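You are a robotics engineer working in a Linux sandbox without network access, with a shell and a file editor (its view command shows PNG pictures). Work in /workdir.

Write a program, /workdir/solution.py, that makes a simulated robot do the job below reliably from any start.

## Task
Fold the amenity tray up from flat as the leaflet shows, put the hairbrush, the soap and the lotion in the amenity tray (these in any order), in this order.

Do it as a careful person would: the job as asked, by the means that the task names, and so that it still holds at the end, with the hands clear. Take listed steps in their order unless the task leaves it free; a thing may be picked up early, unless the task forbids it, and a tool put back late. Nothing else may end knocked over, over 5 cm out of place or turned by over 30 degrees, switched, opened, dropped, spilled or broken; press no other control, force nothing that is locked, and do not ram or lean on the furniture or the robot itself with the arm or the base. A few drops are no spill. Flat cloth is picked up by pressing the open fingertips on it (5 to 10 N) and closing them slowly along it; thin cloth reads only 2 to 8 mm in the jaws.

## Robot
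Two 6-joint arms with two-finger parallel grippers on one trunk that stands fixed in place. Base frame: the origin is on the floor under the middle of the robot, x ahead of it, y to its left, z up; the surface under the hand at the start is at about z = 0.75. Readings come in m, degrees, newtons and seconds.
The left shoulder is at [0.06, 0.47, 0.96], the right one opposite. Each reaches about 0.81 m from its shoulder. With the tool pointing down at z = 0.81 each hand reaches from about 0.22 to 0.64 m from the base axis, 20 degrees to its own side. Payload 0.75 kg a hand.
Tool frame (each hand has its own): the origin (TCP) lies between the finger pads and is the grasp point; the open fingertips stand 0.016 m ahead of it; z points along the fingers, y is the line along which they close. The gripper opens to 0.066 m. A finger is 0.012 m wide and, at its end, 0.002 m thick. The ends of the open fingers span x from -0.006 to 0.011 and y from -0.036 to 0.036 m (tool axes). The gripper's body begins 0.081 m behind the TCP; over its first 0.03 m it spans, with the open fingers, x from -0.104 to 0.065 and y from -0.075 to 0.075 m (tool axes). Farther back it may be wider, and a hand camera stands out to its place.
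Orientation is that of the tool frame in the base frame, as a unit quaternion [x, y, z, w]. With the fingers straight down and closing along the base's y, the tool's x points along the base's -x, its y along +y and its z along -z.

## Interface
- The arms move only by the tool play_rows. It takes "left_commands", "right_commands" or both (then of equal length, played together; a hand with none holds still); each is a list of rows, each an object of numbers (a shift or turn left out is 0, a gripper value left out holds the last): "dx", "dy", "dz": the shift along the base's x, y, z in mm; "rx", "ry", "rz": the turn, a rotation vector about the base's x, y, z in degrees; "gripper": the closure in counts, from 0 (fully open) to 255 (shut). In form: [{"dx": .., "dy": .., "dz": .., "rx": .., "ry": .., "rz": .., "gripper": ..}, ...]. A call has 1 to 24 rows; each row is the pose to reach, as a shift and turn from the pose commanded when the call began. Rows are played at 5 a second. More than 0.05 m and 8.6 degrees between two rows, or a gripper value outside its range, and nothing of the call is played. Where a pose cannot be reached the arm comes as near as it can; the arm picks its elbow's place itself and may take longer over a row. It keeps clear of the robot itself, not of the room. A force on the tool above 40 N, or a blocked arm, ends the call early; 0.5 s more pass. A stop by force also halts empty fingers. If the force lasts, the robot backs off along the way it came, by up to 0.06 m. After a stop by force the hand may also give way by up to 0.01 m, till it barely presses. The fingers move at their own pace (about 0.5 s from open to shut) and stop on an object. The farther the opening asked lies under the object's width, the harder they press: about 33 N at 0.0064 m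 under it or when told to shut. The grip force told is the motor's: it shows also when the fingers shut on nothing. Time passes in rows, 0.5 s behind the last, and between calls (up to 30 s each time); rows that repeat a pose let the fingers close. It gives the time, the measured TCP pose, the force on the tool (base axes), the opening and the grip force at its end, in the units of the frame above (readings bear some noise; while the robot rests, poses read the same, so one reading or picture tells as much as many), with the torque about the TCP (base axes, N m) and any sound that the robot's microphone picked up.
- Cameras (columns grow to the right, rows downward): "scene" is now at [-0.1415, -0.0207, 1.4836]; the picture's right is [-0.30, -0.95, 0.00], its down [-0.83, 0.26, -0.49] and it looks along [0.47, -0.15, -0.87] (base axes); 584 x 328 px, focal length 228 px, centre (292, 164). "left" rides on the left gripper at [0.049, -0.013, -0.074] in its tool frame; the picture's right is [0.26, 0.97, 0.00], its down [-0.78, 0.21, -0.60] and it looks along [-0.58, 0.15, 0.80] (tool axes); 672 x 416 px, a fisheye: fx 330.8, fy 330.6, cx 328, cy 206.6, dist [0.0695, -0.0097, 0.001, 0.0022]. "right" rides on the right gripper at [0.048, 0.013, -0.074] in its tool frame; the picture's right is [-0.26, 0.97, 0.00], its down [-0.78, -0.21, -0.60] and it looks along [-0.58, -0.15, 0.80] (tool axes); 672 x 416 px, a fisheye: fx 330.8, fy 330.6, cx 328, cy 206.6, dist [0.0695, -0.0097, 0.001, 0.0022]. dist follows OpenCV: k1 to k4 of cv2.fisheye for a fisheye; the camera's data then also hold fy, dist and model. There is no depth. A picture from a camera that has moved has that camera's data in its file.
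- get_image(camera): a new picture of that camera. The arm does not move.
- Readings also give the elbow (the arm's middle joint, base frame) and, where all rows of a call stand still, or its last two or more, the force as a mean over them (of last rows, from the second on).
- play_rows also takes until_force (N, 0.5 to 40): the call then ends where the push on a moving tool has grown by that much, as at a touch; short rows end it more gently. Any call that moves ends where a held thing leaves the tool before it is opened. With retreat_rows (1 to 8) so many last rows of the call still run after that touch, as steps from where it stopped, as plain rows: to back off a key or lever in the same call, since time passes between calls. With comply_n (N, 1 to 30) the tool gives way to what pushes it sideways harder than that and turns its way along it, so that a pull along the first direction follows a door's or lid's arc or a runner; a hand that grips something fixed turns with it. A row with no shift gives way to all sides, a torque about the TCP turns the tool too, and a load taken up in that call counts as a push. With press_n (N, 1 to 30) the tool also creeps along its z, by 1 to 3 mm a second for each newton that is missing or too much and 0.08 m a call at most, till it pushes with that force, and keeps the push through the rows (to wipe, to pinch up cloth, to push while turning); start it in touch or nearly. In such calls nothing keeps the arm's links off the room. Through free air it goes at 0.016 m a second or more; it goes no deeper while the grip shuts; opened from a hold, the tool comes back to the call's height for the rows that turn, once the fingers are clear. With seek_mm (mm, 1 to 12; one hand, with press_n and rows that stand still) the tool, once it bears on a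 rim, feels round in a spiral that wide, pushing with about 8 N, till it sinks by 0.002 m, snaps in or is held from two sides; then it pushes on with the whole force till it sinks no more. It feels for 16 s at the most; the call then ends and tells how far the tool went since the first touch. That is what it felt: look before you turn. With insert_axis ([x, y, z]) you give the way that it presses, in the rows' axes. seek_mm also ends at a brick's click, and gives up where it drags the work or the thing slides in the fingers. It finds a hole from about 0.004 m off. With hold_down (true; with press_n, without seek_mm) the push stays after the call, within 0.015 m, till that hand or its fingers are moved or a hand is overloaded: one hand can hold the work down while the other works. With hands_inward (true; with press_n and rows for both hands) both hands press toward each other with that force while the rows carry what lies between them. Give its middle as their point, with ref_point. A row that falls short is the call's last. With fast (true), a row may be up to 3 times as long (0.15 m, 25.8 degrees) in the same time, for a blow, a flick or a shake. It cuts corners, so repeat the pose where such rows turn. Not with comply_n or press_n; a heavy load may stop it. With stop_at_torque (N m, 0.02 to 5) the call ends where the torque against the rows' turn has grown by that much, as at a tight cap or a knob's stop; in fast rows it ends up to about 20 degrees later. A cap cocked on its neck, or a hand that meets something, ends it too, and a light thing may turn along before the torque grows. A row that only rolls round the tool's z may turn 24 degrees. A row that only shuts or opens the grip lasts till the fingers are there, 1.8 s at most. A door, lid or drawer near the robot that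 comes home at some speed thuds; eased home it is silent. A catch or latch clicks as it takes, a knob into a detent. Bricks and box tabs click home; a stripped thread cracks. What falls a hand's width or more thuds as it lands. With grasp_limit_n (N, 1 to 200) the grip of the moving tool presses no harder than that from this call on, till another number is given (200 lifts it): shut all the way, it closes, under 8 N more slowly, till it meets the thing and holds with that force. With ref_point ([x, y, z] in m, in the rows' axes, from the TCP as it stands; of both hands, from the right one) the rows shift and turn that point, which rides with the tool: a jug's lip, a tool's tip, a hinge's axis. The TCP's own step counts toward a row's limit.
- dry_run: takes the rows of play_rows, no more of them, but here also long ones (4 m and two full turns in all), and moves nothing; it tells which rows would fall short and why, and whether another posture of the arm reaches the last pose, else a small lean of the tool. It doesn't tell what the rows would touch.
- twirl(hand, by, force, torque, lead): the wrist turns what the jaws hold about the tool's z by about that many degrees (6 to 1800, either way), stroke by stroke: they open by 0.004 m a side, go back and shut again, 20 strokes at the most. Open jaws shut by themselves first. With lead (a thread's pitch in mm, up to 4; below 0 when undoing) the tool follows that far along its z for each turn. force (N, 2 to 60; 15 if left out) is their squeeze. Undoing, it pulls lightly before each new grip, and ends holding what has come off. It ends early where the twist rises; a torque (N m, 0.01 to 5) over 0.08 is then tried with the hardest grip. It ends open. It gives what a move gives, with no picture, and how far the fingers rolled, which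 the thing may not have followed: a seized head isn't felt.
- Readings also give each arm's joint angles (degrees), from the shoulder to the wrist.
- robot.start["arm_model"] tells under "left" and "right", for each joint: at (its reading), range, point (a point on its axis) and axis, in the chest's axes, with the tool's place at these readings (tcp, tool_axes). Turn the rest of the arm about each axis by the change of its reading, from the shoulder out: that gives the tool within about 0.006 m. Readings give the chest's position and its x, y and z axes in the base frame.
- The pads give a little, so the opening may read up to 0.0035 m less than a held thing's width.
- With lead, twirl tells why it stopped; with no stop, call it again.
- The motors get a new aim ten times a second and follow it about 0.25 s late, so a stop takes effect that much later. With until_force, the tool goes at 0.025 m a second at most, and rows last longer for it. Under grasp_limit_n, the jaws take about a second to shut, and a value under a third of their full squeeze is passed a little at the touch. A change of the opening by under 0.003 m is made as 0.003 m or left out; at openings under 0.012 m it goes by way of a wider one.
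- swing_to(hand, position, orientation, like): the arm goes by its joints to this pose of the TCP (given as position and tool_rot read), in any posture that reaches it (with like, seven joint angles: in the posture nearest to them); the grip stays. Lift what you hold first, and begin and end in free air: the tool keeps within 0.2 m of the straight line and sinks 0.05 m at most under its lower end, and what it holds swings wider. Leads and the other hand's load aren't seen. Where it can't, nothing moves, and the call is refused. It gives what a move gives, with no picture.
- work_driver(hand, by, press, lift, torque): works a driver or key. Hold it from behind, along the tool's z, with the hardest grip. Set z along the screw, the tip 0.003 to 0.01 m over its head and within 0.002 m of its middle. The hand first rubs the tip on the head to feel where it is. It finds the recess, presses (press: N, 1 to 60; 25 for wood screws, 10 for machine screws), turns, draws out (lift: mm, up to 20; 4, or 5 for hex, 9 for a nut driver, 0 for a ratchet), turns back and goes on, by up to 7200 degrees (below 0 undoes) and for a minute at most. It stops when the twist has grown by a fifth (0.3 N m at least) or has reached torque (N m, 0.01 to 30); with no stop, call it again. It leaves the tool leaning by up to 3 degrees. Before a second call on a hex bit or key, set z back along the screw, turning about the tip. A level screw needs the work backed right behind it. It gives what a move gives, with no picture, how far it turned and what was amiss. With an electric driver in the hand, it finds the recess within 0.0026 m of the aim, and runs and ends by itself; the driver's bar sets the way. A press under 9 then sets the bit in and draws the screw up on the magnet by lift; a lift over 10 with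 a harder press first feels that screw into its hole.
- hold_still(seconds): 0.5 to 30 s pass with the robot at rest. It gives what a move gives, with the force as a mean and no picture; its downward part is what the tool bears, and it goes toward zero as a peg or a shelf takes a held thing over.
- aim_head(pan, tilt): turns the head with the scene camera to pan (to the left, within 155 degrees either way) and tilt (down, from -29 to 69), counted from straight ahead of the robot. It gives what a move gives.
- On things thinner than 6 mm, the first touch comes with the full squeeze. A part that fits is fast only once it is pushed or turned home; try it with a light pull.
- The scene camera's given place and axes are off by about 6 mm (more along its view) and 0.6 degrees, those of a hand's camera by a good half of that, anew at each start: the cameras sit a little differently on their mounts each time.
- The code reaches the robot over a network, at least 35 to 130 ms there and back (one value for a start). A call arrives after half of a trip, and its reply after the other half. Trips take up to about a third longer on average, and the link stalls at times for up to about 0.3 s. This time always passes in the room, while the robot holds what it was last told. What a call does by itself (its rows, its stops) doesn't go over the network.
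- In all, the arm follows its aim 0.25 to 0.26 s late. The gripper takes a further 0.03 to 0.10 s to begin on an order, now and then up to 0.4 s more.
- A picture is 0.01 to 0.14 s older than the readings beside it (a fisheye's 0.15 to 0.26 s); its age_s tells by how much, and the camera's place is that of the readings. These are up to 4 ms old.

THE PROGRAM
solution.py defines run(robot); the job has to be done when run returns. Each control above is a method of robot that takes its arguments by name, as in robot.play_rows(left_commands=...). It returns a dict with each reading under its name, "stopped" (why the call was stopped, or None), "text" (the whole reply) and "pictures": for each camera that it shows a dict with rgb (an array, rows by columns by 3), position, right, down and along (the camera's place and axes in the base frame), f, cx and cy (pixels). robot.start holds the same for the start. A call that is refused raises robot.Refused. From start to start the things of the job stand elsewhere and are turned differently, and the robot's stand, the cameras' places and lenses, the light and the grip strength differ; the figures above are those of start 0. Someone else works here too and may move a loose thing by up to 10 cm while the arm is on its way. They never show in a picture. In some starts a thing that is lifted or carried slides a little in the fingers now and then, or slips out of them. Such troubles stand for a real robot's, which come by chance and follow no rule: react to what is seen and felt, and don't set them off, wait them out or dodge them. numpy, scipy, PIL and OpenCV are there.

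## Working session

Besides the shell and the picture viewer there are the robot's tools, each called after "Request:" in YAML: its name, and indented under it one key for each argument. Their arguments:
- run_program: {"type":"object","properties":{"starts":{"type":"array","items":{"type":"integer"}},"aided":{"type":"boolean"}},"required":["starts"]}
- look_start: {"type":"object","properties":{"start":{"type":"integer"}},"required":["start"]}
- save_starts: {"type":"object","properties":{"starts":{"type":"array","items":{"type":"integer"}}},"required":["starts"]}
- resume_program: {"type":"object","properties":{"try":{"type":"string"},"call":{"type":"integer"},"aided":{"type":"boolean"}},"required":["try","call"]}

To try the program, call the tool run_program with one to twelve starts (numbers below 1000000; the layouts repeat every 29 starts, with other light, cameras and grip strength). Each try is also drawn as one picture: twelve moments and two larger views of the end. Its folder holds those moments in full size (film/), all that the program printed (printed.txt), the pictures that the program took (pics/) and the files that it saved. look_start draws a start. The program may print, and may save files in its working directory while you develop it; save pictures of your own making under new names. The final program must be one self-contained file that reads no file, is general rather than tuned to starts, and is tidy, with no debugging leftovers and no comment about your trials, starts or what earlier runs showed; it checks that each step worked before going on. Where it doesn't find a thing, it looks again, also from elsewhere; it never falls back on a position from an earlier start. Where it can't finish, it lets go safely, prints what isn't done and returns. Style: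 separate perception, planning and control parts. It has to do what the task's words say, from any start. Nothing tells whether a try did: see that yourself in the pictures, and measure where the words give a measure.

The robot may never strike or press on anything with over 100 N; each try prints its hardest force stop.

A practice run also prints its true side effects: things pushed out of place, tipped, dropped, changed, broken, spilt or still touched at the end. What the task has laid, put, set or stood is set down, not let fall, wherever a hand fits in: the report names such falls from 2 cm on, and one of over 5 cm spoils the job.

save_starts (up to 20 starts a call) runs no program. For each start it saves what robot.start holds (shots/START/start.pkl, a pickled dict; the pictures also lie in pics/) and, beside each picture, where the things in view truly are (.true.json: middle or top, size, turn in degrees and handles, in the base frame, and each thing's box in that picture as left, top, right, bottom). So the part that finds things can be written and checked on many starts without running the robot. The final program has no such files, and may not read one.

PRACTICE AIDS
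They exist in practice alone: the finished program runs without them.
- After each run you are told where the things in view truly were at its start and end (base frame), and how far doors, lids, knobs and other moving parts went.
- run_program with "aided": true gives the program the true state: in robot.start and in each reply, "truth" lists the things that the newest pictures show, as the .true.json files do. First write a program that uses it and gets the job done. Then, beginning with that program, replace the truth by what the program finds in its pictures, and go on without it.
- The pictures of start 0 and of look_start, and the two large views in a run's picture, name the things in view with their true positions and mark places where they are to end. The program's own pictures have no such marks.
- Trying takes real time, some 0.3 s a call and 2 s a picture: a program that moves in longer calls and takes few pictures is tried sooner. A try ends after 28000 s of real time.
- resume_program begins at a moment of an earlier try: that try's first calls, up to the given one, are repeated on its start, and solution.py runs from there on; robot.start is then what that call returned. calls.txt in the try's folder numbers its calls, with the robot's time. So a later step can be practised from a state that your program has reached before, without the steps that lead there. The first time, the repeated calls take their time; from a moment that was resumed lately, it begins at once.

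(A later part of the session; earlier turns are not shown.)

```bash
cd /workdir; wc -l dev/*.py; ls runs | tail -20
```

```text
   161 dev/aid.py
     7 dev/build.py
    27 dev/dry.py
    12 dev/e1.py
    19 dev/e2.py
     8 dev/e3.py
   286 dev/p1_geometry.py
   185 dev/p2_tray.py
   514 dev/p3_perception.py
   593 dev/p4_planning.py
   181 dev/p5_control.py
   138 dev/p6_lookout.py
   264 dev/p7_folding.py
    68 dev/p8_packing.py
    75 dev/p9_run.py
   228 dev/prim.py
  2766 total
068_start0
069_start0
070_start0
071_start0
072_start0
073_start0
074_start0
075_start0
076_start1
076_start13
076_start18
076_start2
076_start21
076_start25
076_start3
076_start9
077_start1
078_start1
079_start1
080_start18
```

```bash
cd /workdir; cat dev/p1_geometry.py dev/p2_tray.py
```

```text
"""Folds the roll-end amenity tray and packs the hairbrush, the soap and the lotion into it.

Lengths are in millimetres and angles in degrees, except at the robot's interface.
"""
import contextlib
import copy
import functools
import itertools
import re
from dataclasses import dataclass, field, replace

import cv2
import numpy as np
from scipy import ndimage
from scipy.optimize import least_squares
from scipy.spatial import ConvexHull, cKDTree
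from scipy.spatial.transform import Rotation

# ======================================================================================
# Geometry
# ======================================================================================

X, Y, Z = np.eye(3)
SIDES = (1, -1)
TABLE = 750.0


def vec(*values):
    return np.array(values, float)


def unit(v):
    v = np.asarray(v, float)
    return v / (np.linalg.norm(v, axis=-1, keepdims=True) + 1e-12)


def sind(angle):
    return np.sin(np.radians(angle))


def cosd(angle):
    return np.cos(np.radians(angle))


def bearing(x, y):
    return np.degrees(np.arctan2(y, x))


def wrap(angle, period=360.0):
    return (angle + period / 2) % period - period / 2


def ramp(value, low, high):
    return np.clip((value - low) / (high - low), 0, 1)


def turn(rotation_vector):
    """The matrix of a rotation vector."""
    return cv2.Rodrigues(np.radians(np.asarray(rotation_vector, float)))[0]


def turn_of(matrix):
    """The rotation vector of a matrix."""
    return Rotation.from_matrix(matrix).as_rotvec(degrees=True)


def axes_from(z, x):
    """Axes with the given z, and with x as near to the given one as it can be."""
    z = unit(z)
    x = unit(x - z * np.dot(x, z))
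    return np.column_stack([x, np.cross(z, x), z])


class Pose:
    """A rigid placement: axes R and origin p."""

    def __init__(self, R=None, p=(0, 0, 0)):
        self.R = np.eye(3) if R is None else R
        self.p = np.array(p, float)

    @staticmethod
    def level(x, y, z, yaw):
        return Pose(turn(Z * yaw), (x, y, z))

    @staticmethod
    def about(point, rotation_vector):
        R = turn(rotation_vector)
        return Pose(R, point - R @ point)

    def __matmul__(self, other):
        return Pose(self.R @ other.R, self.R @ other.p + self.p)

    def __call__(self, points):
        return np.asarray(points, float) @ self.R.T + self.p

    def inverse(self):
        return Pose(self.R.T, -self.R.T @ self.p)

    def shifted(self, by):
        return Pose(self.R, self.p + by)

    def nudged(self, step):
        """Shifted by step[:3] and turned about its own origin by step[3:6]."""
        return Pose(turn(step[3:6]) @ self.R, self.p + step[:3])

    def step_to(self, other):
        return np.r_[other.p - self.p, turn_of(other.R @ self.R.T)]

    @property
    def yaw(self):
        return bearing(self.R[0, 0], self.R[1, 0])


def box_corners(xs, ys, zs):
    return np.array(list(itertools.product(xs, ys, zs)), float)


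def points_along(polygon, spacing):
    """Points along the sides of a closed polygon."""
    return np.vstack([np.linspace(a, b, int(np.linalg.norm(b - a) / spacing) + 1, endpoint=False)
                      for a, b in zip(polygon, np.roll(polygon, -1, axis=0))])


def box_skin(low, high, spacing):
    """Points on the faces of a box."""
    grid = box_corners(*(np.linspace(a, b, int((b - a) / spacing) + 2) for a, b in zip(low, high)))
    return grid[np.any((grid == low) | (grid == high), axis=1)]


# ======================================================================================
# Models of the robot
# ======================================================================================

JOINTS = [0, 1, 3, 4, 5, 6]
TIP_AHEAD = 16.0
FULL_OPENING = 66.0
TOOL_IN_LINK = np.array([[0, 0, 1], [0, 1, 0], [-1, 0, 0]], float)


@dataclass
class Chain:
    """An arm's kinematics. Poses are those of the tool's axes at the fingertips."""
    sense: float
    shoulder: Pose
    lengths: np.ndarray
    zero: np.ndarray
    limits: np.ndarray

    @staticmethod
    def from_model(model, chest):
        points = (np.array(model["point"]) + chest) * 1000
        tcp = (np.array(model["tcp"]) + chest) * 1000
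        upper, fore, hand = points[3] - points[1], points[5] - points[3], tcp - points[5]
        lean = bearing(upper[2], np.dot(upper, np.cross(model["axis"][1], Z))) - model["at"][1]
        lengths = np.linalg.norm([upper, fore, hand], axis=1) + [0, 0, TIP_AHEAD]
        return Chain(np.sign(model["axis"][0][2]), Pose(p=points[1]), lengths,
                     vec(0, lean, -90 - lean, 0, 0, 0), np.array(model["range"])[JOINTS])

    def links(self, joints):
        """The fingertips' pose, and each joint's axis and a point on it."""
        q = joints + self.zero
        s = self.sense
        waist = self.shoulder.R @ turn(Z * s * q[0])
        elbow = self.shoulder.p + waist @ vec(sind(q[1]), 0, cosd(q[1])) * self.lengths[0]
        forearm = waist @ turn(Y * (q[1] + q[2])) @ turn(X * s * q[3])
        wrist = elbow + forearm[:, 0] * self.lengths[1]
        hand = forearm @ turn(Y * q[4]) @ turn(X * s * q[5])
        axes = [s * waist[:, 2], waist[:, 1], waist[:, 1], s * forearm[:, 0], forearm[:, 1], s * hand[:, 0]]
        points = [self.shoulder.p, self.shoulder.p, elbow, wrist, wrist, wrist]
        return Pose(hand @ TOOL_IN_LINK, wrist + hand[:, 0] * self.lengths[2]), np.array(axes), np.array(points)

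    def pose(self, joints):
        return self.links(joints)[0]

    def solve(self, pose):
        """The joint angles for a pose, elbow up; an arm that falls short comes out straight."""
        local = self.shoulder.inverse() @ pose
        wrist = local.p - local.R[:, 2] * self.lengths[2]
        a, b = self.lengths[:2]
        span = np.clip(np.linalg.norm(wrist), 100, a + b - 1e-6)
        heading = bearing(wrist[0], wrist[1])
        rise = bearing(np.hypot(wrist[0], wrist[1]), wrist[2])
        lean = 90 - rise - np.degrees(np.arccos((a * a + span * span - b * b) / (2 * a * span)))
        pitch = np.degrees(np.arccos((b * b + span * span - a * a) / (2 * b * span))) - rise
        M = (turn(Z * heading) @ turn(Y * pitch)).T @ local.R @ TOOL_IN_LINK.T
        bend = np.degrees(np.arccos(np.clip(M[0, 0], -1, 1)))
        s = self.sense
        return vec(s * heading, lean, pitch - lean, s * bearing(-M[2, 0], M[1, 0]), bend,
                   s * bearing(M[0, 2], M[0, 1])) - self.zero

    def spare_reach(self, pose):
        wrist = pose.p - pose.R[:, 2] * self.lengths[2]
        return self.lengths[:2].sum() - np.linalg.norm(wrist - self.shoulder.p)

    def reaches(self, pose, margin=0.0):
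        joints = self.solve(pose)
        room = np.minimum(joints - self.limits[:, 0], self.limits[:, 1] - joints)
        return self.spare_reach(pose) > 2 + margin and room.min() > 2.5 + margin / 2 and joints[4] > 6 + margin / 2

    def way(self, start, goal):
        """Poses on the straight line to the goal, turned as the joints would turn the tool."""
        first, last = self.solve(start), self.solve(goal)
        count = int(max(np.abs(last - first).max() / 5.5, np.linalg.norm(goal.p - start.p) / 28)) + 1
        poses = []
        for share in np.arange(1, count + 1) / count:
            by_joints = self.pose(first + share * (last - first))
            straight = Pose(by_joints.R, start.p + share * (goal.p - start.p))
            poses.append(straight)
            outward = unit(straight.p - straight.R[:, 2] * self.lengths[2] - self.shoulder.p)
            straight.p -= outward * max(0.0, min(15.0, self.spare_reach(by_joints)) - self.spare_reach(straight))
        return poses[:-1] + [goal]

    def loads(self, joints, contact):
        """The joints' torques from gravity (N m), and their torques per newton at a point of the tool."""
        tip, axes, points = self.links(joints)
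        shoulder, elbow, wrist = points[1:4]
        masses = [(1, 0.80, (shoulder + 2 * elbow) / 3), (2, 0.32, 0.65 * elbow + 0.35 * wrist),
                  (3, 0.41, 0.15 * elbow + 0.85 * wrist), (4, 0.12, wrist + 45 * tip.R[:, 2]),
                  (5, 0.65, tip((-8, 0, -126)))]
        gravity = np.zeros(6)
        for link, mass, centre in masses:
            lever = (centre - points) / 1000
            torque = 9.81 * mass * (lever[:, 0] * axes[:, 1] - lever[:, 1] * axes[:, 0])
            gravity[:link + 1] += torque[:link + 1]
        return gravity, np.cross(axes, tip(contact) - points) / 1000

    def corrected(self, errors):
        """The chain with errors of its joints' zeros (6), its mounting (5) and its two long links."""
        return replace(self, zero=self.zero + errors[:6],
                       shoulder=self.shoulder.nudged(np.r_[errors[6:11], 0]),
                       lengths=self.lengths + np.r_[errors[11:13], 0])


SAG_PER_NM = vec(0, 0.158, 0.160, 0.75, 0.5, 0)
GIVE_PER_NM = vec(0.25, 0.245, 0.25, 0.65, 0.65, 0.65)
FRICTION = vec(0.19, 0.16, 0.37, 0.16, 0.09, 0.29)
FRICTION_PER_NM = vec(0.03, 0.076, 0.02, 0.1, 0.15, 0)

# A finger in the fingertips' frame; its y counts from half the opening.
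TIP_MIDDLE, TIP_HALF_WIDTH = 3.2, 4.9
FINGER_EDGES = [((8.1, 2.05, 0), (16.4, 19.55, -40.5), 0.08, 0.9),
                ((8.1, 0.05, 0), (-1.7, 0.05, 0), 0.25, 0.75),
                ((-1.7, 0.05, 0), (-21.6, 5.6, -55.5), 0.05, 0.95)]
FINGER_SECTIONS = [(0, -1.7, 8.1, 0, 2), (-40, -16, 16.4, 4, 19.5), (-52, -21, 19.5, 4, 22),
                   (-62, -24, 30, 2, 22), (-74, -27, 31, 2, 22), (-96, -22, 22, 2, 22)]
# The rail, the motor, the hand camera, a bracket and the wrist.
HAND_BODY = [box_corners((-22, 22), (-76, 76), (-122, -96)), box_corners((-40, 30), (-22, 22), (-150, -96)),
             box_corners((22, 65), (-26, 26), (-112, -85)), box_corners((-115, -40), (-26, 26), (-158, -112)),
             box_corners((-35, 35), (-35, 35), (-250, -150))]
PLATFORM_FRONT, PLATFORM_TOP = 200.0, 835.0


def finger_pieces(opening):
    """The corners of the convex pieces that make up both fingers."""
    rings = [box_corners((x0, x1), (y0 + opening / 2, y1 + opening / 2), (z,))
             for z, x0, x1, y0, y1 in FINGER_SECTIONS]
    return [np.vstack(pair) * (1, side, 1) for side in SIDES for pair in zip(rings, rings[1:])]


def faces_of(pieces):
    """The planes that bound each of some convex pieces."""
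    return np.array([np.resize(np.unique(ConvexHull(piece).equations.round(6), axis=0), (8, 4)) for piece in pieces])


def gap_to(faces, points):
    """About how far the nearest point is from the nearest piece; negative inside one."""
    return (faces[..., :3] @ points.T + faces[..., 3:]).max(axis=1).min(initial=500.0)


BODY_FACES = faces_of(HAND_BODY)
FINGER_FACES = faces_of(finger_pieces(0)[:len(FINGER_SECTIONS) - 1])
BODY_SKIN = np.vstack([box_skin(piece[0], piece[-1], 22) for piece in HAND_BODY])


def hand_gap(pose, opening, points, fingers=True):
    """The clearance between a hand and some points."""
    local = pose.inverse()(points)
    local = local[np.all(np.abs(local - (-25, 0, -120)) < (130, 116, 170), axis=1)]
    gap = gap_to(BODY_FACES, local)
    local[:, 1] = np.abs(local[:, 1]) - opening / 2
    return min(gap, gap_to(FINGER_FACES, local)) if fingers else gap


def hand_skin(pose, opening):
    return pose(np.vstack([BODY_SKIN, *finger_pieces(opening)]))

# ======================================================================================
# Models of the tray and the toiletries
# ======================================================================================
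# The tray's frame lies on the table under the middle of its floor, with x along its length.

CARD = 3.0
WALL_HINGE, WALL_EDGE = 59.0, 107.2
EAR_HINGE, EAR_EDGE = 95.0, 150.3
OUTER_HINGE, TOP_HINGE, INNER_HINGE, INNER_EDGE = 98.3, 146.3, 153.2, 199.8
WALL_WIDTH, FLAP_WIDTH = WALL_EDGE - WALL_HINGE, INNER_EDGE - TOP_HINGE
RIM_HEIGHT = 52.0
INSIDE = vec(90.0, 57.5)


@dataclass
class Panel:
    parent: object
    hinge: np.ndarray
    outward: np.ndarray
    outline: np.ndarray


def blank_panels():
    """The panels of the flat blank, each after the one that it hangs on."""
    def mirrored(half):
        return np.array(half + [(x, -y) for x, y in half[::-1]])

    def hinge(x, y):
        return vec(x, y, CARD / 2)

    wall = np.array([(-EAR_HINGE, WALL_HINGE), (-EAR_HINGE, WALL_EDGE),
                     (EAR_HINGE, WALL_EDGE), (EAR_HINGE, WALL_HINGE)])
    ear = np.array([(EAR_HINGE, 63), (EAR_HINGE, 105.2), (125.1, 103.3),
                    (EAR_EDGE, 89.3), (EAR_EDGE, 67), (144, 63)])
    outer = mirrored([(OUTER_HINGE, 60.3), (142, 60.3), (TOP_HINGE, 56.7)])
    top = mirrored([(TOP_HINGE, 56.7), (INNER_HINGE, 56.3)])
    inner = mirrored([(INNER_HINGE, 56.3), (INNER_EDGE, 53.4)])
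    panels = {"floor": Panel(None, None, None, mirrored([(-OUTER_HINGE, WALL_HINGE), (OUTER_HINGE, WALL_HINGE)]))}
    for side in SIDES:
        panels["wall", side] = Panel("floor", hinge(0, side * WALL_HINGE), side * Y, wall * (1, side))
        for end in SIDES:
            panels["ear", end, side] = Panel(("wall", side), hinge(end * EAR_HINGE, 0), end * X, ear * (end, side))
    for end in SIDES:
        panels["outer", end] = Panel("floor", hinge(end * OUTER_HINGE, 0), end * X, outer * (end, 1))
        panels["top", end] = Panel(("outer", end), hinge(end * TOP_HINGE, 0), end * X, top * (end, 1))
        panels["inner", end] = Panel(("top", end), hinge(end * INNER_HINGE, 0), end * X, inner * (end, 1))
    return panels


PANELS = blank_panels()
CREASES = list(PANELS)[1:]


def rim_samples():
    """Points along the flat blank's cut edges, the edges' outward normals and the faces' normals."""
    samples = []
    for panel in PANELS.values():
        middle = panel.outline.mean(axis=0)
        for a, b in zip(panel.outline, np.roll(panel.outline, -1, axis=0)):
            length, along = np.linalg.norm(b - a), unit(b - a)
            normal = vec(-along[1], along[0])
            normal *= np.sign(normal @ (a - middle))
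            for x, y in a + np.arange(4, length - 3.5, 3.0)[:, None] * along:
                if not (abs(x) > INNER_EDGE - 1 and 17 < abs(y) < 46):
                    samples += [(x, y, 0, *normal, 0, -1), (x, y, CARD, *normal, 0, 1)]
    table = np.array(samples)
    return table[:, :3], table[:, 3:6], table[:, 6:] * Z


RIM_PLACE, RIM_OUTWARD, RIM_FACE = rim_samples()
PRISMS = {name: np.array([(x, y, z) for z in (0, CARD) for x, y in panel.outline]) for name, panel in PANELS.items()}
BORDERS = {name: points_along(np.array([(x, y, CARD / 2) for x, y in panel.outline]), 5)
           for name, panel in PANELS.items()}


@dataclass
class Tray:
    """Where the tray lies and how far each crease is folded."""
    pose: Pose
    folds: dict = field(default_factory=lambda: dict.fromkeys(CREASES, 0.0))
    name = "amenity tray"
    colours = ("teal",)
    radius = 210.0

    def panel_poses(self):
        poses = {"floor": self.pose}
        for name in CREASES:
            panel = PANELS[name]
            axis = vec(panel.outward[1], -panel.outward[0], 0)
            poses[name] = poses[panel.parent] @ Pose.about(panel.hinge, axis * self.folds[name])
        return poses

    def solids(self):
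        return [pose(PRISMS[name]) for name, pose in self.panel_poses().items()]

    def skin(self, without=()):
        """Points along the panels' borders."""
        return np.vstack([pose(BORDERS[name]) for name, pose in self.panel_poses().items() if name not in without])

    def at(self, pose):
        return Tray(pose, self.folds)

    def with_folds(self, changes):
        return Tray(self.pose, {**self.folds, **changes})

    def varied(self, step, folds):
        return Tray(self.pose.nudged(step), {name: angle + folds.get(name, 0) for name, angle in self.folds.items()})

    def reversed(self):
        """The same tray with its frame turned half round."""
        return Tray(self.pose @ Pose.level(0, 0, 0, 180),
                    {(kind, *(-sign for sign in signs)): angle for (kind, *signs), angle in self.folds.items()})


def end_folds(end, outer, top, inner):
    return {("outer", end): outer, ("top", end): top, ("inner", end): inner}


@dataclass
class Item:
    """One of the toiletries. Its frame lies at its middle, with x along its length and z up as it stands."""
    name: str
    colours: tuple
    size: np.ndarray
    round: bool
    pieces: list
    pose: Pose = field(default_factory=Pose)

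    @staticmethod
    def carton(name, colour, *size):
        return Item(name, (colour,), vec(*size), False, [box_corners(*np.outer(size, (-0.5, 0.5)))])

    @staticmethod
    def bottle(name, colours, *profile):
        circle = np.column_stack([cosd(np.arange(0, 360, 20)), sind(np.arange(0, 360, 20))])
        size = vec(profile[0][0], profile[0][0], profile[-1][1])
        rings = [np.column_stack([circle * width / 2, np.full(len(circle), z - size[2] / 2)]) for width, z in profile]
        return Item(name, colours, size, True, [np.vstack(pair) for pair in zip(rings, rings[1:])])

    @property
    def radius(self):
        return np.linalg.norm(self.size) / 2

    @property
    def upright(self):
        return self.round and self.pose.R[2, 2] > 0.8

    def footing(self):
        """A level frame under the item, with x along its length, and the item's extent in that frame."""
        axes = self.pose.R * self.size
        along = axes[:, np.hypot(*axes[:2]).argmax()]
        corners = np.vstack(self.solids())
        frame = Pose.level(*self.pose.p[:2], corners[:, 2].min(), bearing(*along[:2]))
        return frame, np.ptp(frame.inverse()(corners), axis=0)

    def stances(self, place):
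        """The item as it stands and as it lies when it has fallen over, at about the table's height."""
        fallen = Y if self.round else X
        items = [self.at(Pose(R, vec(*place[:2], 0))) for R in (np.eye(3), turn(fallen * 90))]
        return [item.at(item.pose.shifted(Z * (TABLE + 5 - item.footing()[0].p[2]))) for item in items]

    def solids(self):
        return [self.pose(piece) for piece in self.pieces]

    def skin(self):
        if self.round:
            return np.vstack([np.linspace(*np.split(solid, 2), 8).reshape(-1, 3) for solid in self.solids()])
        return self.pose(box_skin(-self.size / 2, self.size / 2, 7))

    def at(self, pose):
        return replace(self, pose=pose)

    def varied(self, step, folds):
        return self.at(self.pose.nudged(step))


ITEMS = [Item.carton("hairbrush", "white", 130, 28, 20), Item.carton("soap", "pink", 60, 45, 22),
         Item.bottle("lotion", ("amber", "dark"), (32, 0), (32, 49), (21.5, 58), (21.5, 75))]


def on_table(thing, x=430.0, y=0.0, lift=0.0):
    """The thing as it would stand at some place on the table."""
    depth = 0 if isinstance(thing, Tray) else thing.size[2] / 2 + lift
    return thing.at(Pose(p=(x, y, TABLE + depth)))
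```

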